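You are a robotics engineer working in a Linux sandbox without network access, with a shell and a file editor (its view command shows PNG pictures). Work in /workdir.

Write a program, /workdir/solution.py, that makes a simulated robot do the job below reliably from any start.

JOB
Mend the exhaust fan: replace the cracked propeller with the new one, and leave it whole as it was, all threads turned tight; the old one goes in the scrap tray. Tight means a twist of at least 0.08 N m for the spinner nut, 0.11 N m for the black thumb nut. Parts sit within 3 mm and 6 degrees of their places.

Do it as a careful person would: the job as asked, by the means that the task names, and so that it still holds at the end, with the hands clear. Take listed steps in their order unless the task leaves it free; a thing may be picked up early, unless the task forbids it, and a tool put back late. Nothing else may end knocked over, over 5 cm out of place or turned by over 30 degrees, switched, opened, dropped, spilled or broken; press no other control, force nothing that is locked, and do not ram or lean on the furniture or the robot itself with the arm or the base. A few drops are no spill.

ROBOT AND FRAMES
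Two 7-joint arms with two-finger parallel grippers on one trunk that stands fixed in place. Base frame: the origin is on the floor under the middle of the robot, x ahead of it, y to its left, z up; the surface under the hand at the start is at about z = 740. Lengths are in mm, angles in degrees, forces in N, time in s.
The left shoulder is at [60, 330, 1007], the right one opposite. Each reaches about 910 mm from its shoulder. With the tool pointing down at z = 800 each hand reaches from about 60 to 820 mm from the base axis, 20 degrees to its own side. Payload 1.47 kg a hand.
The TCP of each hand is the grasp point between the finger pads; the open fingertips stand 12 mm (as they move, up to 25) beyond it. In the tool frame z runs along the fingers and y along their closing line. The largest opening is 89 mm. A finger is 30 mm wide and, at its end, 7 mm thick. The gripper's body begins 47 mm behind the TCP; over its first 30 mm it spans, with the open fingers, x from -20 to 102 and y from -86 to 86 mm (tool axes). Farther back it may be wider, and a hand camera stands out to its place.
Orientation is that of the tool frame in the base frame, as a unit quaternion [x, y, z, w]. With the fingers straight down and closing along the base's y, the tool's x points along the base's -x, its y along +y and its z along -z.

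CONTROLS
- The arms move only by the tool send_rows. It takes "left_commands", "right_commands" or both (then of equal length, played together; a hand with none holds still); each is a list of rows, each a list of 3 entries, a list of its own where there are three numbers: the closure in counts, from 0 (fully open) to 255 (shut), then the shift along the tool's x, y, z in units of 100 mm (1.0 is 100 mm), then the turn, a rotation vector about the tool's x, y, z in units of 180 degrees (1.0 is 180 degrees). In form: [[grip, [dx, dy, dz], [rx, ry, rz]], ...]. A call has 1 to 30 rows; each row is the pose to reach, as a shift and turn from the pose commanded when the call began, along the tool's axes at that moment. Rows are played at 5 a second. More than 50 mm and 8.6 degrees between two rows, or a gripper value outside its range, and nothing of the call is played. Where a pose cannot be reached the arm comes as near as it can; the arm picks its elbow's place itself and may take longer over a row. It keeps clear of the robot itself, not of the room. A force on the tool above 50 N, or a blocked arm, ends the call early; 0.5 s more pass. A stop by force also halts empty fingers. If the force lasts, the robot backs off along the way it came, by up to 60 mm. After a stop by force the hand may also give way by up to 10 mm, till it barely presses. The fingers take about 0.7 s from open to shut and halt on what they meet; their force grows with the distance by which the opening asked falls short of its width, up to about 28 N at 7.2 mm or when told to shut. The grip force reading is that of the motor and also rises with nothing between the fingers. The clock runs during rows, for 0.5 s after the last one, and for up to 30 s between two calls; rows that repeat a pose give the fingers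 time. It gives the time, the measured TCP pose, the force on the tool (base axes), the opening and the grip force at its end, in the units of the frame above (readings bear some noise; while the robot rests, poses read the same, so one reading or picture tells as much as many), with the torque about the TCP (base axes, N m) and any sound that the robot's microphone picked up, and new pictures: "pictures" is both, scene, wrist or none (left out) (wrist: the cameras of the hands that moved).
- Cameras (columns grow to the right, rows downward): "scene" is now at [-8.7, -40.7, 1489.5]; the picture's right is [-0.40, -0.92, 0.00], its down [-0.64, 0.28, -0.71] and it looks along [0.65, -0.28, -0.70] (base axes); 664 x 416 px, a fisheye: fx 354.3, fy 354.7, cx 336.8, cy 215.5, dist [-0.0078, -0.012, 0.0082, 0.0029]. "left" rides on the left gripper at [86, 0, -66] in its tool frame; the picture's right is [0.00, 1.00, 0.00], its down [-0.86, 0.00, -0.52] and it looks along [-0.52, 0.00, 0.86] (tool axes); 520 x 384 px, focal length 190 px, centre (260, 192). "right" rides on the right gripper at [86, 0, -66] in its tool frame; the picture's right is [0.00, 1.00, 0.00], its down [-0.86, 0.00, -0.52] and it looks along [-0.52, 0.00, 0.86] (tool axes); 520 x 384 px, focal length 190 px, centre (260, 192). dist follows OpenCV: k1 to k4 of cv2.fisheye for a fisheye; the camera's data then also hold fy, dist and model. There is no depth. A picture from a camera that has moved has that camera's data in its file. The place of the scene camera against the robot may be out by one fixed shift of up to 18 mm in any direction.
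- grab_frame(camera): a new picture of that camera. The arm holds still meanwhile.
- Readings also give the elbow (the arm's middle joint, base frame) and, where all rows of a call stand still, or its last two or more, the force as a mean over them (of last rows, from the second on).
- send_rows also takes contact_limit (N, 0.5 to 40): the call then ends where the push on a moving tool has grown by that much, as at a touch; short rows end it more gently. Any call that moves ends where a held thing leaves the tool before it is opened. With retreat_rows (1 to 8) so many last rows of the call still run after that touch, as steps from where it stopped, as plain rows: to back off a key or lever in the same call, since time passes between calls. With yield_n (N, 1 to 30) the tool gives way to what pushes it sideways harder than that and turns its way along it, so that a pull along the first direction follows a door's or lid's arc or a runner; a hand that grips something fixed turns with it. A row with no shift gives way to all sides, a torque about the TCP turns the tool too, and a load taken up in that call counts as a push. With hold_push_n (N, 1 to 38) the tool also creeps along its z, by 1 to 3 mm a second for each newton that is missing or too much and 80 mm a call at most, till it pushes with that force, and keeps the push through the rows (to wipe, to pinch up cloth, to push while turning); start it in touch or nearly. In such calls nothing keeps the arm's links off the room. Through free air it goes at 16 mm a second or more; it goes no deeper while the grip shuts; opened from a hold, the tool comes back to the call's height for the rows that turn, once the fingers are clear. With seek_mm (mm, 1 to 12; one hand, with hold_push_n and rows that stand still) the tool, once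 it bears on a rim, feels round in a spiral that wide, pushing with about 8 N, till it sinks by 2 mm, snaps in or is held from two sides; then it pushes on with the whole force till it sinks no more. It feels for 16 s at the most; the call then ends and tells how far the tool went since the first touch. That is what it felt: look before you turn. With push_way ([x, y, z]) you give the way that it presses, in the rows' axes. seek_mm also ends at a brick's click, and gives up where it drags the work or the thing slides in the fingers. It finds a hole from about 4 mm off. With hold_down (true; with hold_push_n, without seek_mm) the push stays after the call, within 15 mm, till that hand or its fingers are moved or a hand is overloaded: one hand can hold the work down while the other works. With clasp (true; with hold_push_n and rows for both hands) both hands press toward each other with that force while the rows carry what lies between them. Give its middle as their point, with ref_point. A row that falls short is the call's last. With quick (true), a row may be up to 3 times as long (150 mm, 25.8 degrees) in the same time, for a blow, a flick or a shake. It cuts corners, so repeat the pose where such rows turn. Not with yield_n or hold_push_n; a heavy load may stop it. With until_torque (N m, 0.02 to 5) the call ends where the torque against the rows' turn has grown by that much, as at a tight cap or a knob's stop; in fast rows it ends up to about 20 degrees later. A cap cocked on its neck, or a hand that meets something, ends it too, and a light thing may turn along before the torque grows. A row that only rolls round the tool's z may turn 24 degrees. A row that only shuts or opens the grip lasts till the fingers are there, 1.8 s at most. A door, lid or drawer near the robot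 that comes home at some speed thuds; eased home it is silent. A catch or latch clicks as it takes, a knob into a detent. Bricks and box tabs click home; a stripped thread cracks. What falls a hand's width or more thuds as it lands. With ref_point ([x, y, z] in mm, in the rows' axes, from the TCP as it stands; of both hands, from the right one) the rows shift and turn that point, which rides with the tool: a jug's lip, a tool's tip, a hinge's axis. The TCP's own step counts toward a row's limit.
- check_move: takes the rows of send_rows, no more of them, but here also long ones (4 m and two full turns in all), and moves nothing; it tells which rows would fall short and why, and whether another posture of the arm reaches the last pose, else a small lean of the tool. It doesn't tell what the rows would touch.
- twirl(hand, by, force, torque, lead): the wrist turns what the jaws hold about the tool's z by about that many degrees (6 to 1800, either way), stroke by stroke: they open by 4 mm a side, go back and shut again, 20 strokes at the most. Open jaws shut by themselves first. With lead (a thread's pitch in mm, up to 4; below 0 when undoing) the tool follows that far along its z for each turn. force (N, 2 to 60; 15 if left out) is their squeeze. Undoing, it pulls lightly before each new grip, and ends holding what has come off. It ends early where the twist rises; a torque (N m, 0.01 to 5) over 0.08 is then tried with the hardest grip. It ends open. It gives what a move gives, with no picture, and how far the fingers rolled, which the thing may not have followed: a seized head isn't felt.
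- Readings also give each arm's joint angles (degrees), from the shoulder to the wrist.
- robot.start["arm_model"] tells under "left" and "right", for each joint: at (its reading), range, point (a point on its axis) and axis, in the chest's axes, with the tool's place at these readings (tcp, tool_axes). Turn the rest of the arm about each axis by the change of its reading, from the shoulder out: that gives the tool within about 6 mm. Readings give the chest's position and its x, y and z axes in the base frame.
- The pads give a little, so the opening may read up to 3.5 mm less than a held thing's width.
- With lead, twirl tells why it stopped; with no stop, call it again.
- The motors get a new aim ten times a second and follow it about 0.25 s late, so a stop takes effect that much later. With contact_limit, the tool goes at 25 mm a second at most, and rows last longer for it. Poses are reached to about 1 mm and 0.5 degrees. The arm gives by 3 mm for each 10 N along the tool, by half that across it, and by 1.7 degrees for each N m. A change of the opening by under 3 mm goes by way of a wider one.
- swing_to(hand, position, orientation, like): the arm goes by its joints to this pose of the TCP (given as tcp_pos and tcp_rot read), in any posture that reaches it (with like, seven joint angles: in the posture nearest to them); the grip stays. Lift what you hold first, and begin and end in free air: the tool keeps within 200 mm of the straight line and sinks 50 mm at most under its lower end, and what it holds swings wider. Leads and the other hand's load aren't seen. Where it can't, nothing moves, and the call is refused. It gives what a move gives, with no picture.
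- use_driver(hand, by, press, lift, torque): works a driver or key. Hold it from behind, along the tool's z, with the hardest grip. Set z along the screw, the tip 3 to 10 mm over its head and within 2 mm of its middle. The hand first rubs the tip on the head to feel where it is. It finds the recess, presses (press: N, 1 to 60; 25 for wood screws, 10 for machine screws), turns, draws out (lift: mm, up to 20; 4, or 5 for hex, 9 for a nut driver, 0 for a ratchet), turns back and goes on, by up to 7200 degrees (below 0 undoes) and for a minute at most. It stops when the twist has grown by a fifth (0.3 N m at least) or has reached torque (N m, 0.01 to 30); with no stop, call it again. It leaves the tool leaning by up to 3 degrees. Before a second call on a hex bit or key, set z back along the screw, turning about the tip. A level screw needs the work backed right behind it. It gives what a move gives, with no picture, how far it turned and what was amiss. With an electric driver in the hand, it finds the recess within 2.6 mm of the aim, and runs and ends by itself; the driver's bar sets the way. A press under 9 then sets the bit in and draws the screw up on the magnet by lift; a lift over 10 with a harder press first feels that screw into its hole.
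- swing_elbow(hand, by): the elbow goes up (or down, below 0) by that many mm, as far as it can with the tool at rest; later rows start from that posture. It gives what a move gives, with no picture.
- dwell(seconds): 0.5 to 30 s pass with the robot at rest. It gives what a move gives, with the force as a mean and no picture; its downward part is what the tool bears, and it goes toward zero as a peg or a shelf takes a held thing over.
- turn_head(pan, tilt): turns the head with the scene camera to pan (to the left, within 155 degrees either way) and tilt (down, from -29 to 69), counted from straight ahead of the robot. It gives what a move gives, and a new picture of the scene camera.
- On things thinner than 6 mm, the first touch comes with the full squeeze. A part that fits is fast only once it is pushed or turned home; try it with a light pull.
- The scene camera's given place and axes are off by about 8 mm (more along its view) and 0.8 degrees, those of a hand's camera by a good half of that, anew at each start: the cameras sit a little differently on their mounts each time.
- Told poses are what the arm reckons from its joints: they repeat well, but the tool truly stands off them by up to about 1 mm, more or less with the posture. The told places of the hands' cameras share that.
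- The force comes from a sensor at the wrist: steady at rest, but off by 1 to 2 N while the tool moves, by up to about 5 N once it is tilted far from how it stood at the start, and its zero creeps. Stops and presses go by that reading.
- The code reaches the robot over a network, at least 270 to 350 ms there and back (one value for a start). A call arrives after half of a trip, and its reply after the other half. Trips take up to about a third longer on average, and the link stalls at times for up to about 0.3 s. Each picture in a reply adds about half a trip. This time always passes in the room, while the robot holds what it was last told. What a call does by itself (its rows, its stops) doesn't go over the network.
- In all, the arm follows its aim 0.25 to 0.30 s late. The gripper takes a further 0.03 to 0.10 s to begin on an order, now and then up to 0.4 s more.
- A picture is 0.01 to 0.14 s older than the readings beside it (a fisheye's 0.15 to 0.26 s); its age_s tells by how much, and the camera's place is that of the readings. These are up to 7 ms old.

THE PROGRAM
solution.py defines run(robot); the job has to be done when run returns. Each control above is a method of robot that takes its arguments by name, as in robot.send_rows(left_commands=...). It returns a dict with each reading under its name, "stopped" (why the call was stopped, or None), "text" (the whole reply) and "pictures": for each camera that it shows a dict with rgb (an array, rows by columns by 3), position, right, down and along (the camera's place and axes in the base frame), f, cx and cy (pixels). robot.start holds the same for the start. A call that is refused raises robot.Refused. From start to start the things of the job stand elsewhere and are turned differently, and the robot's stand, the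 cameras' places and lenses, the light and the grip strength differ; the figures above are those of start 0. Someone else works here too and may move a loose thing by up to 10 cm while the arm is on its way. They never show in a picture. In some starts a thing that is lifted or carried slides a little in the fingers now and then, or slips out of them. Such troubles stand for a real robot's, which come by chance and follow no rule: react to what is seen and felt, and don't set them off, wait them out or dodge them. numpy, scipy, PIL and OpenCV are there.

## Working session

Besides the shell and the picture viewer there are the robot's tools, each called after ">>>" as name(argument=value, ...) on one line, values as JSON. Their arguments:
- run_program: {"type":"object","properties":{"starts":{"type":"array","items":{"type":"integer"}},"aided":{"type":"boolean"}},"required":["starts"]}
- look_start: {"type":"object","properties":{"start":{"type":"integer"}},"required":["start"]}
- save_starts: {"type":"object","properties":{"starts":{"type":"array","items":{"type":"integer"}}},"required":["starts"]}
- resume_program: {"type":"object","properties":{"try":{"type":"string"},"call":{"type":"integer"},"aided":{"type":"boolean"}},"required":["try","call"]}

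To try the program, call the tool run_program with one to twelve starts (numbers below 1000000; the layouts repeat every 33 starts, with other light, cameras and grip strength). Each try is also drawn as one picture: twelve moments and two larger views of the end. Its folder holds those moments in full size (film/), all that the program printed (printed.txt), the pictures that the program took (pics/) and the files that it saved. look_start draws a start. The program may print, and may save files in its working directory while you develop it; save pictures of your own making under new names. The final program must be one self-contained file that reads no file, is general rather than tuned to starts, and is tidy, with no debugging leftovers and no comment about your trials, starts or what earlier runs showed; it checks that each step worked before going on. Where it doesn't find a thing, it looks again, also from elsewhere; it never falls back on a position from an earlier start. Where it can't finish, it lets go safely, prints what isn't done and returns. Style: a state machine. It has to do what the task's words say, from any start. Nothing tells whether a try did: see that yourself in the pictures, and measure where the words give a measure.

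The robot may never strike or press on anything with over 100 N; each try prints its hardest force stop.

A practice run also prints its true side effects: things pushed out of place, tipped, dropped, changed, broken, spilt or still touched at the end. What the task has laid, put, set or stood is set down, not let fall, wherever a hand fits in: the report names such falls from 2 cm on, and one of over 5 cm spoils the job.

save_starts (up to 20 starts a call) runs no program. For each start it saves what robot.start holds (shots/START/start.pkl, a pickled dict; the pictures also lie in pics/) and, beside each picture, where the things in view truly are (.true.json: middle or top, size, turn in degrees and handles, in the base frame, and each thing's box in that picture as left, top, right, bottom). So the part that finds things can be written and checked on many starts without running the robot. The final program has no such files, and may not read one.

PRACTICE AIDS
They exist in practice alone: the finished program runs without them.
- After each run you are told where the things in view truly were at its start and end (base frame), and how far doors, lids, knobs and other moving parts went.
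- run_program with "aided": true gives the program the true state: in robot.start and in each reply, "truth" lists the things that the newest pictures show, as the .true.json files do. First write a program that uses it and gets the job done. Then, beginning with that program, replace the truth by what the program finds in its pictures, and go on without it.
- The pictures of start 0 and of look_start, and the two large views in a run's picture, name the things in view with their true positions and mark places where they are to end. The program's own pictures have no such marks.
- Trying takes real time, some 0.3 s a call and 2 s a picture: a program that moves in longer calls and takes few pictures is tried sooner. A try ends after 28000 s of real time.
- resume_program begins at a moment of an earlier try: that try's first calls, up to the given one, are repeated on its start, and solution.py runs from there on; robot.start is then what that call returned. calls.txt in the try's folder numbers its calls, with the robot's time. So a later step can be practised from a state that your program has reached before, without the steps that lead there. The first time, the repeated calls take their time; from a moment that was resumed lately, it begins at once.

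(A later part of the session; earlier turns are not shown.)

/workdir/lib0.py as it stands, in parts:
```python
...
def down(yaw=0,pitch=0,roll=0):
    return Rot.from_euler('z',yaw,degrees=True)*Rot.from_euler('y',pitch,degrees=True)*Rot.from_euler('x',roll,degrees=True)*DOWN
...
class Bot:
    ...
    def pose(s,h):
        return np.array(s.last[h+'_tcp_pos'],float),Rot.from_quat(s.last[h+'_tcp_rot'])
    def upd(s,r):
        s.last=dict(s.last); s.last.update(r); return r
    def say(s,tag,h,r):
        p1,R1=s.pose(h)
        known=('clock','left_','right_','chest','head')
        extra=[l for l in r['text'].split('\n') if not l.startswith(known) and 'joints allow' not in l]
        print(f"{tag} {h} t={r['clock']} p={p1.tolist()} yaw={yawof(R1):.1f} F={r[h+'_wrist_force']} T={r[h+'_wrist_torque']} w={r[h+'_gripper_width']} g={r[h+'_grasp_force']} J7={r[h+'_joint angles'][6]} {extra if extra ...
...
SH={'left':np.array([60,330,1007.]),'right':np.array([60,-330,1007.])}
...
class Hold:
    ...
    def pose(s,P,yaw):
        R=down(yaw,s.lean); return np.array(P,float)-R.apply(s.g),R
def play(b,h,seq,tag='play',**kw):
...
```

```bash
cd /workdir
cat > ex7.py <<'E'
def reach(z): return math.sqrt(632**2-(z+247-1007)**2)+76
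def vpose(h,t,plane,height,psi,back=0.25):
    v=np.array(t[:2])-SH[h][:2]; az=math.degrees(math.atan2(v[1],v[0]))
    yaw=az+psi+(180 if h=='left' else -180)
    R=down(yaw); x=R.apply([1,0,0])
    p=np.array([t[0],t[1],plane+height-66.])+x*(back*height-86)
    v=p[:2]-SH[h][:2]; d=np.linalg.norm(v)
    if d>reach(p[2]): p[:2]=SH[h][:2]+v*reach(p[2])/d
    return p,yaw
def gy(b,h,p,y0,y1,**kw):
    p0=b.cmd[h][0]; n=max(1,math.ceil(abs(y1-y0)/8.5),math.ceil(np.linalg.norm(p-p0)/45))
    r=play(b,h,[(0,p0+(p-p0)*i/n,down(y0+(y1-y0)*i/n)) for i in range(1,n+1)],**kw); print('   J',r[h+'_joint angles']); return r
def run(robot):
    b=Bot(robot)
    T={t['name']:t for t in robot.start['truth']}
    c=np.array(T['exhaust fan']['centre'])
    for h,sg in (('left',1),('right',-1)):
        r=b.upd(robot.swing_to(hand=h,position=[380,sg*400,1000],orientation=down(sg*100).as_quat().tolist(),like=[-10,-20,0,120,0,70,-90]))
        b.cmd[h]=b.pose(h); b.say('swing',h,r); print('   J',r[h+'_joint angles'])
    r=robot.turn_head(pan=-8,tilt=52)
    for h,sg in (('left',1),('right',-1)):
        y=sg*100
        for psi,hh in ((-110,230),(0,200),(110,170)):
            p,y1=vpose(h,c,802,hh,psi*sg); gy(b,h,p,y,y1,pictures='wrist'); y=y1
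        if h=='right':
            for t,hh in ((T['scrap']['top'],230),(T['new propeller']['centre'],230),(T['new propeller']['centre'],130)):
                p,y1=vpose(h,t,765,hh,0); gy(b,h,p,y,y1,pictures='wrist'); y=y1
        else:
            p,y1=vpose(h,c+[-250,80,0],740,300,0); gy(b,h,p,y,y1,pictures='wrist'); y=y1
        gy(b,h,np.array([380,sg*400,1000.]),y,sg*180)
E
cat lib0.py ex7.py > solution.py
```

```text
(no output)
```

>>> run_program(starts=[0,1,2,6,7,9,17,19,23,24,26,30], aided=true)

```text
start 0: the program ran to its end; ended at 46 s after 15 calls; force stops 0; side effects: none; picture: runs/010_start0/film.png
truly, at the start (base frame, mm): new propeller middle [419.0, -167.0, 753.0], turned -67.0 degrees; small wire guard middle [600.0, 140.0, 817.0], turned -90.0 degrees; spinner nut middle [600.0, 140.0, 801.0], turned -90.0 degrees; black thumb nut middle [514.0, 226.0, 810.0], turned -90.0 degrees; black thumb nut middle [686.0, 54.0, 810.0], turned -90.0 degrees; cracked propeller middle [600.0, 140.0, 780.0], turned -90.0 degrees; scrap top [703.0, -138.0, 744.0], turned -84.0 degrees; exhaust fan middle [600.0, 140.0, 776.0], turned -90.0 degrees
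truly, at the end (base frame, mm): new propeller middle [419.0, -167.0, 753.0], turned -67.0 degrees; small wire guard middle [600.0, 140.0, 817.0], turned -90.0 degrees; black thumb nut middle [514.0, 226.0, 810.0], turned -90.0 degrees; cracked propeller middle [600.0, 140.0, 780.0], turned -90.0 degrees; scrap top [703.0, -138.0, 744.0], turned -84.0 degrees; red cross screwdriver middle [450.0, -484.0, 811.0], turned -90.0 degrees; tool block middle [450.0, -485.0, 763.0], turned -90.0 degrees; pinion spindle middle [450.0, -580.0, 779.0], turned -90.0 degrees; worm gear middle [540.0, -540.0, 745.0], turned -92.0 degrees; parts block middle [450.0, -615.0, 750.0], turned -90.0 degrees; large spur gear middle [450.0, -640.0, 774.0], turned -90.0 degrees; shaft rest middle [640.0, -540.0, 750.0], turned -90.0 degrees; exhaust fan middle [600.0, 140.0, 776.0], turned -90.0 degrees; lid screw middle [450.0, -730.0, 761.0], turned -90.0 degrees; yellow t-shirt middle [686.0, 550.0, 742.0], its own corners (two of the hem, then the upper outer ends) [[443.0, 700.0, 742.0], [467.0, 368.0, 742.0], [818.0, 307.0, 743.0], [783.0, 810.0, 743.0]], the middle of its top edge [889.0, 565.0, 742.0], 100% lying open; gear box housing middle [580.0, -690.0, 767.0], turned -90.0 degrees
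0] T=[0.01, 0.03, 0.01] w=88.8 g=0.0 J7=-85.2 
   J [4.9, -30.1, -14.4, 138.6, -7.7, 71.1, -85.2]
swing right t=4.4 p=[379.5, -400.2, 999.9] yaw=-100.2 F=[-0.1, 0.1, 0.1] T=[-0.02, -0.02, 0.0] w=88.8 g=0.1 J7=-85.0 
   J [5.0, -30.4, -14.5, 138.7, -7.7, 71.0, -85.0]
play err=[0.8, 1.6, 2.1] left t=9.3 p=[618.9, 163.6, 968.1] yaw=51.0 F=[-0.3, 0.1, 0.0] T=[-0.03, -0.05, -0.01] w=88.8 g=0.1 J7=-113.3 
   J [19.8, 21.8, -3.9, 88.4, 1.4, 69.4, -113.3]
play err=[0.8, 0.7, 1.9] left t=13.0 p=[566.8, 152.6, 937.9] yaw=160.7 F=[-0.1, 0.2, 0.1] T=[-0.03, -0.03, 0.0] w=88.8 g=0.0 J7=-2.8 
   J [32.1, 14.3, -14.1, 104.4, 3.8, 61.4, -2.8]
play err=[1.0, 1.0, 2.0] left t=17.4 p=[601.5, 97.5, 908.0] yaw=-89.4 F=[-0.2, 0.2, -0.1] T=[-0.03, -0.03, 0.0] w=88.8 g=0.1 J7=104.7 
   J [45.8, 28.4, -28.0, 92.2, 14.6, 62.9, 104.7]
play err=[0.2, -0.2, -0.3] left t=21.3 p=[339.9, 223.7, 973.7] yaw=159.3 F=[-0.1, -0.2, -0.2] T=[0.03, -0.03, 0.0] w=88.8 g=0.1 J7=15.9 
   J [50.9, -39.0, -25.0, 146.6, -16.8, 70.0, 15.9]
play err=[0.3, -0.9, 0.3] left t=24.2 p=[380.3, 399.1, 1000.3] yaw=179.9 F=[0.0, -0.1, 0.0] T=[0.02, 0.0, -0.01] w=88.8 g=0.0 J7=11.5 
   J [37.9, -40.2, -39.7, 137.6, -25.0, 76.4, 11.5]
play err=[-1.5, 1.2, -0.5] right t=27.7 p=[582.5, 94.3, 965.5] yaw=-28.8 F=[-0.1, 0.1, -0.1] T=[-0.02, -0.02, 0.0] w=88.8 g=0.1 J7=-109.4 
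   J [34.7, 46.6, 9.2, 49.7, -6.8, 84.2, -109.4]
play err=[-1.2, 0.8, 0.1] right t=31.4 p=[571.6, 117.2, 936.1] yaw=-138.9 F=[-0.1, 0.1, -0.1] T=[-0.01, -0.01, 0.0] w=88.8 g=0.1 J7=-1.9 
   J [44.4, 48.2, -6.5, 51.6, 4.9, 80.5, -1.9]
play err=[-1.5, 1.2, -0.2] right t=35.0 p=[553.5, 153.2, 905.8] yaw=111.2 F=[0.3, -0.1, 0.0] T=[0.02, 0.04, 0.0] w=88.8 g=0.1 J7=105.8 
   J [55.2, 54.5, -24.4, 48.3, 19.9, 80.5, 105.8]
play err=[-0.4, 1.0, -0.3] right t=38.4 p=[675.3, -145.2, 928.7] yaw=-162.9 F=[0.3, 0.2, -0.1] T=[-0.04, 0.04, -0.01] w=88.8 g=0.1 J7=-5.7 
   J [27.4, 37.6, -16.1, 71.8, 10.1, 72.0, -5.7]
play err=[0.2, -0.0, 0.5] right t=41.7 p=[393.2, -178.8, 929.5] yaw=-155.3 F=[0.0, 0.0, 0.1] T=[0.0, 0.01, 0.0] w=88.8 g=0.1 J7=3.4 
   J [36.5, -18.0, -11.4, 141.4, -4.4, 56.2, 3.4]
play err=[0.1, 0.1, -0.1] right t=43.4 p=[370.4, -189.0, 828.9] yaw=-155.3 F=[-0.5, 0.6, 0.4] T=[-0.09, -0.08, 0.0] w=88.8 g=0.0 J7=3.4 
   J [38.5, -10.8, -14.5, 153.9, -4.8, 36.6, 3.4]
play err=[0.5, 0.3, 0.4] right t=46.0 p=[380.5, -399.7, 1000.4] yaw=-179.7 F=[0.0, 0.3, 0.2] T=[-0.05, 0.01, 0.0] w=88.8 g=0.0 J7=0.9 
   J [19.1, -32.9, -25.9, 138.2, -14.2, 72.4, 0.9]

start 1: the program ran to its end; ended at 47 s after 15 calls; force stops 0; side effects: none; picture: runs/010_start1/film.png
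truly, at the start (base frame, mm): new propeller middle [427.0, -68.0, 753.0], turned -156.0 degrees; small wire guard middle [650.0, 90.0, 817.0], turned -90.0 degrees; spinner nut middle [650.0, 90.0, 801.0], turned -90.0 degrees; black thumb nut middle [564.0, 176.0, 810.0], turned -90.0 degrees; black thumb nut middle [736.0, 4.0, 810.0], turned -90.0 degrees; cracked propeller middle [650.0, 90.0, 780.0], turned -90.0 degrees; scrap top [757.0, -139.0, 744.0], turned -89.0 degrees; exhaust fan middle [650.0, 90.0, 776.0], turned -90.0 degrees; scrap tray middle [757.0, -139.0, 752.0], turned -89.0 degrees
truly, at the end (base frame, mm): new propeller middle [427.0, -68.0, 753.0], turned -156.0 degrees; small wire guard middle [650.0, 90.0, 817.0], turned -90.0 degrees; black thumb nut middle [564.0, 176.0, 810.0], turned -90.0 degrees; cracked propeller middle [650.0, 90.0, 780.0], turned -90.0 degrees; scrap top [757.0, -139.0, 744.0], turned -89.0 degrees; red cross screwdriver middle [500.0, -534.0, 811.0], turned -90.0 degrees; tool block middle [500.0, -535.0, 763.0], turned -90.0 degrees; pinion spindle middle [500.0, -630.0, 779.0], turned -90.0 degrees; worm gear middle [590.0, -590.0, 745.0], turned -92.0 degrees; parts block middle [500.0, -665.0, 750.0], turned -90.0 degrees; large spur gear middle [500.0, -690.0, 774.0], turned -90.0 degrees; yellow t-shirt middle [736.0, 500.0, 742.0], its own corners (two of the hem, then the upper outer ends) [[493.0, 650.0, 742.0], [517.0, 318.0, 742.0], [868.0, 257.0, 743.0], [833.0, 760.0, 743.0]], the middle of its top edge [939.0, 515.0, 742.0], 100% lying open
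0.01, -0.08, 0.01] w=88.8 g=0.1 J7=-85.3 
   J [4.9, -30.1, -14.5, 138.5, -7.5, 71.2, -85.3]
swing right t=5.0 p=[379.6, -400.4, 999.7] yaw=-100.1 F=[-0.1, 0.1, -0.2] T=[-0.01, -0.01, 0.0] w=88.8 g=0.0 J7=-85.4 
   J [4.6, -30.4, -14.4, 138.8, -7.4, 70.8, -85.4]
play err=[0.9, 0.7, 0.0] left t=9.6 p=[670.0, 111.8, 966.0] yaw=48.2 F=[-0.3, -0.5, 0.4] T=[0.04, -0.06, 0.02] w=88.8 g=0.0 J7=-112.1 
   J [20.2, 37.8, -0.7, 63.9, 0.0, 78.3, -112.1]
play err=[1.7, 1.1, 0.0] left t=13.2 p=[618.4, 104.7, 936.0] yaw=158.0 F=[-0.3, 0.0, -0.1] T=[0.01, -0.03, 0.01] w=88.8 g=0.1 J7=-5.6 
   J [36.7, 28.2, -18.9, 85.7, 9.3, 67.6, -5.6]
play err=[1.8, 0.6, -1.1] left t=16.9 p=[650.2, 47.1, 904.9] yaw=-92.1 F=[0.2, 0.4, -0.6] T=[-0.05, 0.03, 0.0] w=88.8 g=0.1 J7=101.5 
   J [46.7, 45.2, -34.4, 68.5, 24.4, 73.4, 101.5]
play err=[0.5, -0.4, -1.0] left t=20.8 p=[390.5, 174.3, 973.0] yaw=154.9 F=[0.5, 0.3, -1.0] T=[-0.06, 0.06, 0.0] w=88.8 g=0.0 J7=11.7 
   J [58.8, -23.7, -29.7, 136.0, -13.1, 65.4, 11.7]
play err=[-0.3, 0.4, -0.3] left t=23.1 p=[379.7, 400.4, 999.7] yaw=-179.7 F=[-0.2, 0.2, -0.6] T=[-0.04, -0.03, 0.01] w=88.8 g=0.0 J7=11.5 
   J [37.0, -39.7, -39.1, 137.7, -24.6, 76.4, 11.5]
play err=[-0.6, 1.1, -2.3] right t=26.4 p=[621.9, 41.4, 963.7] yaw=-34.6 F=[-0.4, 0.5, 0.3] T=[-0.07, -0.08, -0.01] w=88.8 g=0.0 J7=-109.9 
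   J [30.4, 47.3, 6.8, 48.4, -5.4, 84.8, -109.9]
play err=[-0.8, 0.1, -3.6] right t=30.0 p=[615.6, 66.2, 932.4] yaw=-144.6 F=[-0.3, 0.5, 0.2] T=[-0.08, -0.05, -0.01] w=88.8 g=0.1 J7=-2.4 
   J [39.4, 50.2, -8.5, 48.6, 6.5, 82.0, -2.4]
play err=[-1.4, 0.5, -3.8] right t=34.5 p=[598.5, 101.6, 902.2] yaw=105.5 F=[-0.1, 0.2, -0.1] T=[-0.03, -0.02, -0.01] w=88.8 g=0.0 J7=105.1 
   J [50.4, 54.8, -26.3, 48.8, 21.6, 80.4, 105.1]
play err=[-0.5, 0.6, -3.4] right t=37.9 p=[720.1, -148.4, 925.6] yaw=-164.5 F=[0.0, 0.5, -0.8] T=[-0.1, 0.01, 0.0] w=88.8 g=0.1 J7=-3.9 
   J [21.4, 51.1, -13.1, 48.8, 10.0, 81.3, -3.9]
play err=[-0.4, 0.2, -1.6] right t=41.4 p=[403.4, -84.4, 927.4] yaw=-144.3 F=[0.0, 0.3, -0.4] T=[-0.03, 0.0, 0.0] w=88.8 g=0.0 J7=0.9 
   J [43.5, -6.0, -7.7, 130.3, -1.2, 56.3, 0.9]
play err=[-1.5, -0.6, -1.5] right t=43.0 p=[382.0, -99.7, 827.5] yaw=-144.3 F=[0.0, 0.0, -0.3] T=[-0.02, 0.0, 0.0] w=88.8 g=0.0 J7=0.2 
   J [42.8, -0.1, -7.2, 142.7, -0.3, 37.7, 0.2]
play err=[0.8, 1.5, 0.2] right t=46.5 p=[380.8, -398.5, 1000.2] yaw=-179.8 F=[-0.2, 0.3, -0.2] T=[-0.04, -0.03, 0.0] w=88.8 g=0.2 J7=1.7 
   J [19.9, -32.9, -26.2, 138.2, -14.7, 72.5, 1.7]

start 2: the program ran to its end; ended at 48 s after 15 calls; force stops 0; side effects: none; picture: runs/010_start2/film.png
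truly, at the start (base frame, mm): new propeller middle [433.0, -251.0, 753.0], turned -135.0 degrees; small wire guard middle [600.0, 40.0, 817.0], turned -90.0 degrees; spinner nut middle [600.0, 40.0, 801.0], turned -90.0 degrees; black thumb nut middle [514.0, 126.0, 810.0], turned -90.0 degrees; black thumb nut middle [686.0, -46.0, 810.0], turned -90.0 degrees; cracked propeller middle [600.0, 40.0, 780.0], turned -90.0 degrees; scrap top [674.0, -192.0, 744.0], turned 84.0 degrees; exhaust fan middle [600.0, 40.0, 776.0], turned -90.0 degrees; scrap tray middle [674.0, -192.0, 752.0], turned 84.0 degrees; red cross screwdriver middle [450.0, -584.0, 811.0], turned -90.0 degrees
truly, at the end (base frame, mm): new propeller middle [433.0, -251.0, 753.0], turned -135.0 degrees; small wire guard middle [600.0, 40.0, 817.0], turned -90.0 degrees; black thumb nut middle [514.0, 126.0, 810.0], turned -90.0 degrees; cracked propeller middle [600.0, 40.0, 780.0], turned -90.0 degrees; scrap top [674.0, -192.0, 744.0], turned 84.0 degrees; red cross screwdriver middle [450.0, -584.0, 811.0], turned -90.0 degrees; tool block middle [450.0, -585.0, 763.0], turned -90.0 degrees; pinion spindle middle [450.0, -680.0, 779.0], turned -90.0 degrees; worm gear middle [540.0, -640.0, 745.0], turned -92.0 degrees; yellow t-shirt middle [686.0, 451.0, 742.0], its own corners (two of the hem, then the upper outer ends) [[443.0, 601.0, 742.0], [467.0, 268.0, 742.0], [818.0, 207.0, 743.0], [783.0, 711.0, 743.0]], the middle of its top edge [888.0, 465.0, 742.0], 100% lying open; parts block middle [450.0, -715.0, 750.0], turned -90.0 degrees; large spur gear middle [450.0, -740.0, 774.0], turned -90.0 degrees; scrap tray middle [674.0, -192.0, 752.0], turned 84.0 degrees
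0.2] T=[-0.02, 0.02, 0.01] w=89.0 g=0.1 J7=-85.1 
   J [5.1, -30.1, -14.6, 138.4, -7.6, 71.2, -85.1]
swing right t=4.9 p=[379.7, -400.3, 999.9] yaw=-100.1 F=[-0.1, -0.2, 0.4] T=[0.02, -0.01, 0.0] w=89.0 g=0.0 J7=-85.1 
   J [4.9, -30.3, -14.5, 138.7, -7.6, 70.9, -85.1]
play err=[-0.8, 0.0, 1.0] left t=10.2 p=[620.5, 59.0, 967.0] yaw=41.8 F=[0.3, 0.1, 0.0] T=[-0.03, 0.04, 0.0] w=89.0 g=0.1 J7=-111.6 
   J [24.5, 30.8, 1.9, 75.0, -1.4, 74.0, -111.6]
play err=[-0.2, -0.8, -0.7] left t=14.8 p=[568.1, 56.2, 935.3] yaw=151.5 F=[-0.2, 0.0, 0.2] T=[0.01, -0.03, 0.0] w=89.0 g=0.0 J7=-3.9 
   J [40.3, 22.6, -14.3, 93.3, 5.9, 64.9, -3.9]
play err=[-0.2, -0.9, -0.2] left t=18.5 p=[593.6, -4.0, 905.8] yaw=-98.3 F=[0.1, 0.0, 0.5] T=[-0.01, 0.01, 0.01] w=89.0 g=0.1 J7=103.2 
   J [53.2, 37.7, -29.9, 79.0, 19.0, 68.2, 103.2]
play err=[-1.1, 0.0, -0.6] left t=22.5 p=[340.0, 126.5, 973.4] yaw=143.7 F=[0.3, 0.2, 0.6] T=[-0.04, 0.04, 0.0] w=89.0 g=0.0 J7=9.9 
   J [62.1, -26.9, -23.0, 139.6, -11.3, 65.5, 9.9]
play err=[0.5, -1.3, -0.1] left t=25.9 p=[380.5, 398.7, 999.9] yaw=-180.0 F=[0.1, 0.1, 0.2] T=[-0.02, 0.01, 0.01] w=89.0 g=0.0 J7=11.6 
   J [37.6, -39.9, -39.3, 137.7, -24.8, 76.2, 11.6]
play err=[-1.4, 0.7, -1.4] right t=29.3 p=[621.8, 24.1, 964.6] yaw=-35.5 F=[-0.7, -0.5, -0.2] T=[0.07, -0.11, 0.01] w=89.0 g=0.0 J7=-110.5 
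   J [29.1, 43.1, 5.9, 55.5, -4.1, 81.6, -110.5]
play err=[-0.6, 0.0, -0.4] right t=33.1 p=[569.7, 19.7, 935.6] yaw=-145.4 F=[-0.2, 0.1, 0.3] T=[-0.01, -0.02, 0.01] w=89.0 g=0.0 J7=-4.4 
   J [43.9, 31.3, -13.0, 80.1, 7.4, 69.5, -4.4]
play err=[-0.9, 0.4, -0.5] right t=36.9 p=[588.3, 82.5, 905.5] yaw=104.6 F=[-0.2, -0.1, 0.1] T=[0.0, -0.04, 0.01] w=89.0 g=0.1 J7=104.1 
   J [53.1, 47.9, -27.1, 61.0, 20.6, 75.5, 104.1]
play err=[-0.2, 1.5, -0.3] right t=40.2 p=[646.0, -196.7, 928.7] yaw=-167.0 F=[-0.2, 0.2, 0.5] T=[-0.01, -0.02, 0.0] w=89.0 g=0.0 J7=-6.3 
   J [28.4, 28.6, -19.9, 86.5, 10.2, 66.8, -6.3]
play err=[0.3, 0.7, 0.8] right t=43.4 p=[405.4, -256.2, 929.8] yaw=-167.7 F=[0.1, 0.1, 0.1] T=[-0.02, 0.02, 0.0] w=89.0 g=0.1 J7=7.2 
   J [34.0, -21.5, -20.7, 143.3, -8.9, 57.2, 7.2]
play err=[0.2, 0.7, 0.4] right t=45.1 p=[380.9, -261.4, 829.4] yaw=-167.7 F=[0.1, -0.2, -0.1] T=[0.03, 0.01, 0.0] w=89.0 g=0.0 J7=6.3 
   J [33.2, -13.9, -22.1, 156.1, -8.7, 37.3, 6.3]
play err=[0.0, 0.8, -0.2] right t=48.0 p=[380.0, -399.2, 999.8] yaw=-179.8 F=[-0.1, -0.1, 0.3] T=[0.01, -0.02, 0.0] w=89.0 g=0.0 J7=2.0 
   J [20.9, -33.3, -27.3, 138.3, -15.2, 72.7, 2.0]

start 6: the program ran to its end; ended at 44 s after 15 calls; force stops 0; side effects: none; picture: runs/010_start6/film.png
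truly, at the start (base frame, mm): new propeller middle [362.0, -107.0, 753.0], turned -76.0 degrees; small wire guard middle [600.0, 140.0, 817.0], turned -90.0 degrees; spinner nut middle [600.0, 140.0, 801.0], turned -90.0 degrees; black thumb nut middle [514.0, 226.0, 810.0], turned -90.0 degrees; black thumb nut middle [686.0, 54.0, 810.0], turned -90.0 degrees; cracked propeller middle [600.0, 140.0, 780.0], turned -90.0 degrees; scrap top [730.0, -131.0, 744.0], turned -90.0 degrees; exhaust fan middle [600.0, 140.0, 776.0], turned -90.0 degrees
truly, at the end (base frame, mm): new propeller middle [362.0, -107.0, 753.0], turned -76.0 degrees; small wire guard middle [600.0, 140.0, 817.0], turned -90.0 degrees; black thumb nut middle [514.0, 226.0, 810.0], turned -90.0 degrees; cracked propeller middle [600.0, 140.0, 780.0], turned -90.0 degrees; scrap top [730.0, -131.0, 744.0], turned -90.0 degrees; red cross screwdriver middle [450.0, -484.0, 811.0], turned -90.0 degrees; tool block middle [450.0, -485.0, 763.0], turned -90.0 degrees; pinion spindle middle [450.0, -580.0, 779.0], turned -90.0 degrees; worm gear middle [540.0, -540.0, 745.0], turned -92.0 degrees; parts block middle [450.0, -615.0, 750.0], turned -90.0 degrees; large spur gear middle [450.0, -640.0, 774.0], turned -90.0 degrees; shaft rest middle [640.0, -540.0, 750.0], turned -90.0 degrees; exhaust fan middle [600.0, 140.0, 776.0], turned -90.0 degrees; lid screw middle [450.0, -730.0, 761.0], turned -90.0 degrees; yellow t-shirt middle [686.0, 551.0, 742.0], its own corners (two of the hem, then the upper outer ends) [[443.0, 701.0, 742.0], [467.0, 368.0, 742.0], [818.0, 307.0, 743.0], [783.0, 811.0, 743.0]], the middle of its top edge [888.0, 565.0, 742.0], 100% lying open; gear box housing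 middle [580.0, -690.0, 767.0], turned -90.0 degrees
[0.4, -0.5, -0.3] T=[0.1, 0.04, 0.0] w=88.8 g=0.0 J7=-85.4 
   J [4.6, -30.1, -14.3, 138.6, -7.5, 71.0, -85.4]
swing right t=4.3 p=[379.9, -400.7, 999.9] yaw=-100.0 F=[0.3, 0.4, 0.8] T=[-0.04, 0.04, 0.01] w=88.8 g=0.0 J7=-85.3 
   J [4.8, -30.2, -14.4, 138.5, -7.5, 71.2, -85.3]
play err=[1.3, -1.7, 1.6] left t=8.3 p=[619.4, 160.3, 967.6] yaw=50.7 F=[0.5, 0.0, 0.5] T=[0.0, 0.06, 0.02] w=88.8 g=0.1 J7=-113.3 
   J [19.8, 22.2, -3.5, 87.9, 1.3, 69.7, -113.3]
play err=[0.5, -0.3, 1.2] left t=11.9 p=[566.5, 151.6, 937.2] yaw=160.9 F=[0.2, 0.5, -0.2] T=[-0.06, 0.02, 0.0] w=88.8 g=0.0 J7=-2.3 
   J [32.2, 14.4, -14.1, 104.4, 3.7, 61.4, -2.3]
play err=[1.0, -0.5, 0.8] left t=15.5 p=[601.5, 96.0, 906.8] yaw=-89.2 F=[0.0, 0.1, 0.4] T=[0.01, -0.01, 0.01] w=88.8 g=0.2 J7=105.1 
   J [46.1, 28.7, -28.1, 91.9, 14.5, 63.2, 105.1]
play err=[0.5, -0.7, 0.4] left t=19.4 p=[340.2, 223.2, 974.4] yaw=159.2 F=[0.1, -0.1, 0.1] T=[-0.01, 0.0, -0.02] w=88.8 g=0.0 J7=16.3 
   J [52.2, -38.9, -26.1, 146.1, -17.2, 70.5, 16.3]
play err=[0.2, -1.5, 0.5] left t=22.2 p=[380.2, 398.5, 1000.5] yaw=-179.9 F=[0.1, 0.1, -0.2] T=[-0.01, 0.02, 0.01] w=88.8 g=0.0 J7=11.9 
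   J [38.0, -40.2, -39.6, 137.6, -25.0, 76.5, 11.9]
play err=[0.2, 1.1, -0.9] right t=25.8 p=[584.2, 94.2, 965.1] yaw=-29.0 F=[0.8, 0.4, 0.3] T=[-0.05, 0.12, 0.0] w=88.8 g=0.1 J7=-109.3 
   J [34.7, 47.3, 9.5, 48.6, -7.3, 84.6, -109.3]
play err=[0.6, -0.3, -1.9] right t=29.4 p=[573.4, 116.1, 934.1] yaw=-139.3 F=[0.2, -0.2, 0.3] T=[0.03, 0.04, 0.0] w=88.8 g=0.1 J7=-1.5 
   J [44.2, 48.2, -6.3, 51.8, 4.4, 80.1, -1.5]
play err=[0.5, 0.6, -1.2] right t=33.0 p=[555.5, 152.6, 904.8] yaw=110.9 F=[0.5, 0.1, 0.0] T=[-0.02, 0.08, 0.01] w=88.8 g=0.2 J7=106.3 
   J [54.9, 54.9, -24.0, 47.7, 19.3, 80.6, 106.3]
play err=[-0.1, 0.3, 0.0] right t=36.2 p=[702.6, -138.8, 929.0] yaw=-163.4 F=[0.1, 0.8, 0.3] T=[-0.11, 0.04, 0.0] w=88.8 g=0.2 J7=-4.7 
   J [24.6, 45.3, -14.5, 58.7, 10.5, 77.0, -4.7]
play err=[0.3, 0.9, -0.6] right t=39.8 p=[339.4, -123.0, 928.4] yaw=-143.6 F=[0.1, 0.6, -0.1] T=[-0.09, 0.02, 0.01] w=88.8 g=0.1 J7=2.8 
   J [43.8, -21.4, -6.8, 144.7, -3.2, 56.5, 2.8]
play err=[0.6, 0.1, -1.0] right t=41.4 p=[319.6, -138.7, 828.0] yaw=-143.6 F=[0.1, -0.1, 0.1] T=[0.03, 0.03, -0.01] w=88.8 g=0.0 J7=2.4 
   J [42.9, -14.1, -6.8, 157.4, -3.1, 36.6, 2.4]
play err=[0.9, 0.3, 0.8] right t=44.0 p=[380.9, -399.7, 1000.8] yaw=180.0 F=[-0.2, 0.7, 0.5] T=[-0.14, -0.02, 0.0] w=88.8 g=0.1 J7=0.5 
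   J [17.0, -32.3, -24.0, 138.2, -13.4, 72.1, 0.5]

start 7: the program ran to its end; ended at 45 s after 15 calls; force stops 0; side effects: none; picture: runs/010_start7/film.png
truly, at the start (base frame, mm): new propeller middle [426.0, -34.0, 753.0], turned -83.0 degrees; small wire guard middle [650.0, 90.0, 817.0], turned -90.0 degrees; spinner nut middle [650.0, 90.0, 801.0], turned -90.0 degrees; black thumb nut middle [564.0, 176.0, 810.0], turned -90.0 degrees; cracked propeller middle [650.0, 90.0, 780.0], turned -90.0 degrees; scrap top [728.0, -170.0, 744.0], turned -77.0 degrees; exhaust fan middle [650.0, 90.0, 776.0], turned -90.0 degrees; red cross screwdriver middle [500.0, -533.0, 811.0], turned -90.0 degrees; scrap tray middle [728.0, -170.0, 752.0], turned -77.0 degrees
truly, at the end (base frame, mm): new propeller middle [426.0, -34.0, 753.0], turned -83.0 degrees; small wire guard middle [650.0, 90.0, 817.0], turned -90.0 degrees; black thumb nut middle [564.0, 176.0, 810.0], turned -90.0 degrees; cracked propeller middle [650.0, 90.0, 780.0], turned -90.0 degrees; scrap top [728.0, -170.0, 744.0], turned -77.0 degrees; red cross screwdriver middle [500.0, -533.0, 811.0], turned -90.0 degrees; tool block middle [500.0, -535.0, 763.0], turned -90.0 degrees; pinion spindle middle [500.0, -630.0, 779.0], turned -90.0 degrees; worm gear middle [590.0, -590.0, 745.0], turned -92.0 degrees; parts block middle [500.0, -665.0, 750.0], turned -90.0 degrees; large spur gear middle [500.0, -690.0, 774.0], turned -90.0 degrees; yellow t-shirt middle [736.0, 501.0, 742.0], its own corners (two of the hem, then the upper outer ends) [[493.0, 651.0, 742.0], [517.0, 318.0, 742.0], [868.0, 257.0, 743.0], [833.0, 761.0, 743.0]], the middle of its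 top edge [938.0, 515.0, 742.0], 100% lying open
1] T=[0.04, 0.03, 0.0] w=88.8 g=0.0 J7=-84.9 
   J [6.3, -30.4, -15.8, 138.5, -8.1, 71.3, -84.9]
swing right t=4.8 p=[380.3, -399.8, 999.8] yaw=-100.0 F=[0.3, -0.2, -0.2] T=[0.03, 0.05, -0.01] w=88.8 g=0.0 J7=-85.1 
   J [4.9, -30.4, -14.4, 138.8, -7.6, 70.8, -85.1]
play err=[0.4, -0.7, -0.4] left t=10.0 p=[669.5, 110.4, 965.6] yaw=47.8 F=[0.0, 0.0, -0.1] T=[-0.01, -0.01, 0.01] w=88.8 g=0.1 J7=-112.7 
   J [21.2, 37.6, -1.9, 64.4, 0.8, 78.0, -112.7]
play err=[0.7, -0.1, -1.4] left t=14.4 p=[617.4, 103.5, 934.6] yaw=157.9 F=[-0.2, 0.1, -0.1] T=[-0.01, -0.05, 0.0] w=88.8 g=0.0 J7=-6.0 
   J [37.5, 28.4, -19.7, 85.8, 9.8, 67.6, -6.0]
play err=[1.4, 0.2, -2.3] left t=17.9 p=[649.8, 46.7, 903.7] yaw=-91.9 F=[0.0, 0.1, 0.0] T=[-0.02, -0.01, 0.0] w=88.8 g=0.1 J7=101.2 
   J [47.2, 45.5, -35.2, 68.5, 25.3, 73.5, 101.2]
play err=[0.1, -1.0, -1.2] left t=21.9 p=[390.1, 173.7, 972.8] yaw=154.7 F=[0.1, -0.2, 0.1] T=[0.03, 0.01, 0.0] w=88.8 g=0.1 J7=12.2 
   J [60.4, -24.1, -31.0, 136.0, -13.9, 65.5, 12.2]
play err=[0.6, -0.3, -1.0] left t=24.1 p=[380.6, 399.7, 999.0] yaw=179.8 F=[0.0, -0.1, 0.0] T=[0.02, -0.01, 0.0] w=88.8 g=0.1 J7=12.4 
   J [39.3, -40.7, -40.5, 137.7, -26.1, 76.7, 12.4]
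play err=[-0.2, 0.2, -1.8] right t=27.5 p=[622.3, 40.5, 964.2] yaw=-34.7 F=[0.4, 0.2, -0.3] T=[-0.03, 0.07, 0.0] w=88.8 g=0.0 J7=-110.2 
   J [30.2, 46.8, 6.6, 49.2, -4.7, 84.3, -110.2]
play err=[-1.1, 0.8, -0.3] right t=31.0 p=[615.3, 66.9, 935.7] yaw=-144.7 F=[-0.1, 0.0, 0.8] T=[0.02, 0.0, -0.01] w=88.8 g=0.0 J7=-2.5 
   J [39.6, 49.5, -8.9, 49.5, 7.0, 81.4, -2.5]
play err=[-1.1, 0.8, -0.6] right t=34.6 p=[598.8, 101.9, 905.4] yaw=105.4 F=[0.1, 0.4, 0.0] T=[-0.05, 0.02, -0.01] w=88.8 g=0.1 J7=105.0 
   J [50.4, 55.0, -26.8, 48.1, 22.3, 81.0, 105.0]
play err=[-0.9, 0.0, -0.9] right t=37.9 p=[699.4, -176.6, 928.1] yaw=-166.6 F=[-0.2, 0.2, 0.0] T=[-0.03, -0.02, -0.01] w=88.8 g=0.0 J7=-4.9 
   J [22.7, 41.8, -15.1, 64.7, 10.2, 74.9, -4.9]
play err=[-0.4, -0.6, -0.2] right t=40.6 p=[403.4, -52.5, 928.8] yaw=-141.2 F=[0.3, 0.2, 0.2] T=[-0.03, 0.02, -0.01] w=88.8 g=0.1 J7=0.4 
   J [45.0, -2.8, -6.0, 126.7, -0.3, 56.2, 0.4]
play err=[-0.8, 0.0, 0.6] right t=42.1 p=[383.6, -67.6, 829.6] yaw=-141.2 F=[0.0, 0.0, 0.2] T=[0.0, 0.0, -0.01] w=88.8 g=0.1 J7=-0.2 
   J [44.2, 3.0, -5.2, 138.6, 0.6, 38.5, -0.2]
play err=[-1.3, 0.1, 0.2] right t=44.9 p=[378.7, -399.9, 1000.2] yaw=-179.9 F=[0.1, -0.1, -0.2] T=[0.03, 0.02, -0.01] w=88.8 g=0.1 J7=1.5 
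   J [19.7, -33.2, -26.4, 138.3, -14.7, 72.8, 1.5]

start 9: the program ran to its end; ended at 43 s after 15 calls; force stops 0; side effects: none; picture: runs/010_start9/film.png
truly, at the start (base frame, mm): new propeller middle [526.0, -297.0, 753.0], turned 174.0 degrees; small wire guard middle [650.0, -10.0, 817.0], turned -90.0 degrees; black thumb nut middle [564.0, 76.0, 810.0], turned -90.0 degrees; black thumb nut middle [736.0, -96.0, 810.0], turned -90.0 degrees; cracked propeller middle [650.0, -10.0, 780.0], turned -90.0 degrees; scrap top [772.0, -250.0, 744.0], turned -90.0 degrees; exhaust fan middle [650.0, -10.0, 776.0], turned -90.0 degrees
truly, at the end (base frame, mm): new propeller middle [526.0, -297.0, 753.0], turned 174.0 degrees; small wire guard middle [650.0, -10.0, 817.0], turned -90.0 degrees; black thumb nut middle [564.0, 76.0, 810.0], turned -90.0 degrees; cracked propeller middle [650.0, -10.0, 780.0], turned -90.0 degrees; scrap top [772.0, -250.0, 744.0], turned -90.0 degrees; red cross screwdriver middle [500.0, -633.0, 811.0], turned -90.0 degrees; tool block middle [500.0, -635.0, 763.0], turned -90.0 degrees; pinion spindle middle [500.0, -730.0, 779.0], turned -90.0 degrees; yellow t-shirt middle [736.0, 401.0, 742.0], its own corners (two of the hem, then the upper outer ends) [[493.0, 551.0, 742.0], [517.0, 218.0, 742.0], [868.0, 157.0, 743.0], [833.0, 661.0, 743.0]], the middle of its top edge [938.0, 415.0, 742.0], 100% lying open
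0.2, -0.5, 0.4] T=[0.07, -0.02, 0.0] w=88.8 g=0.1 J7=-84.6 
   J [6.9, -30.6, -16.2, 138.7, -8.4, 71.1, -84.6]
swing right t=4.7 p=[379.7, -399.9, 999.5] yaw=-100.3 F=[0.2, -0.2, -0.4] T=[0.03, 0.04, 0.0] w=88.8 g=0.0 J7=-84.7 
   J [4.8, -30.3, -14.3, 138.8, -7.7, 70.9, -84.7]
play err=[1.6, 1.1, -1.0] left t=9.2 p=[657.7, 17.7, 965.0] yaw=40.1 F=[0.4, 0.6, 0.7] T=[-0.09, 0.04, 0.0] w=88.8 g=0.0 J7=-111.6 
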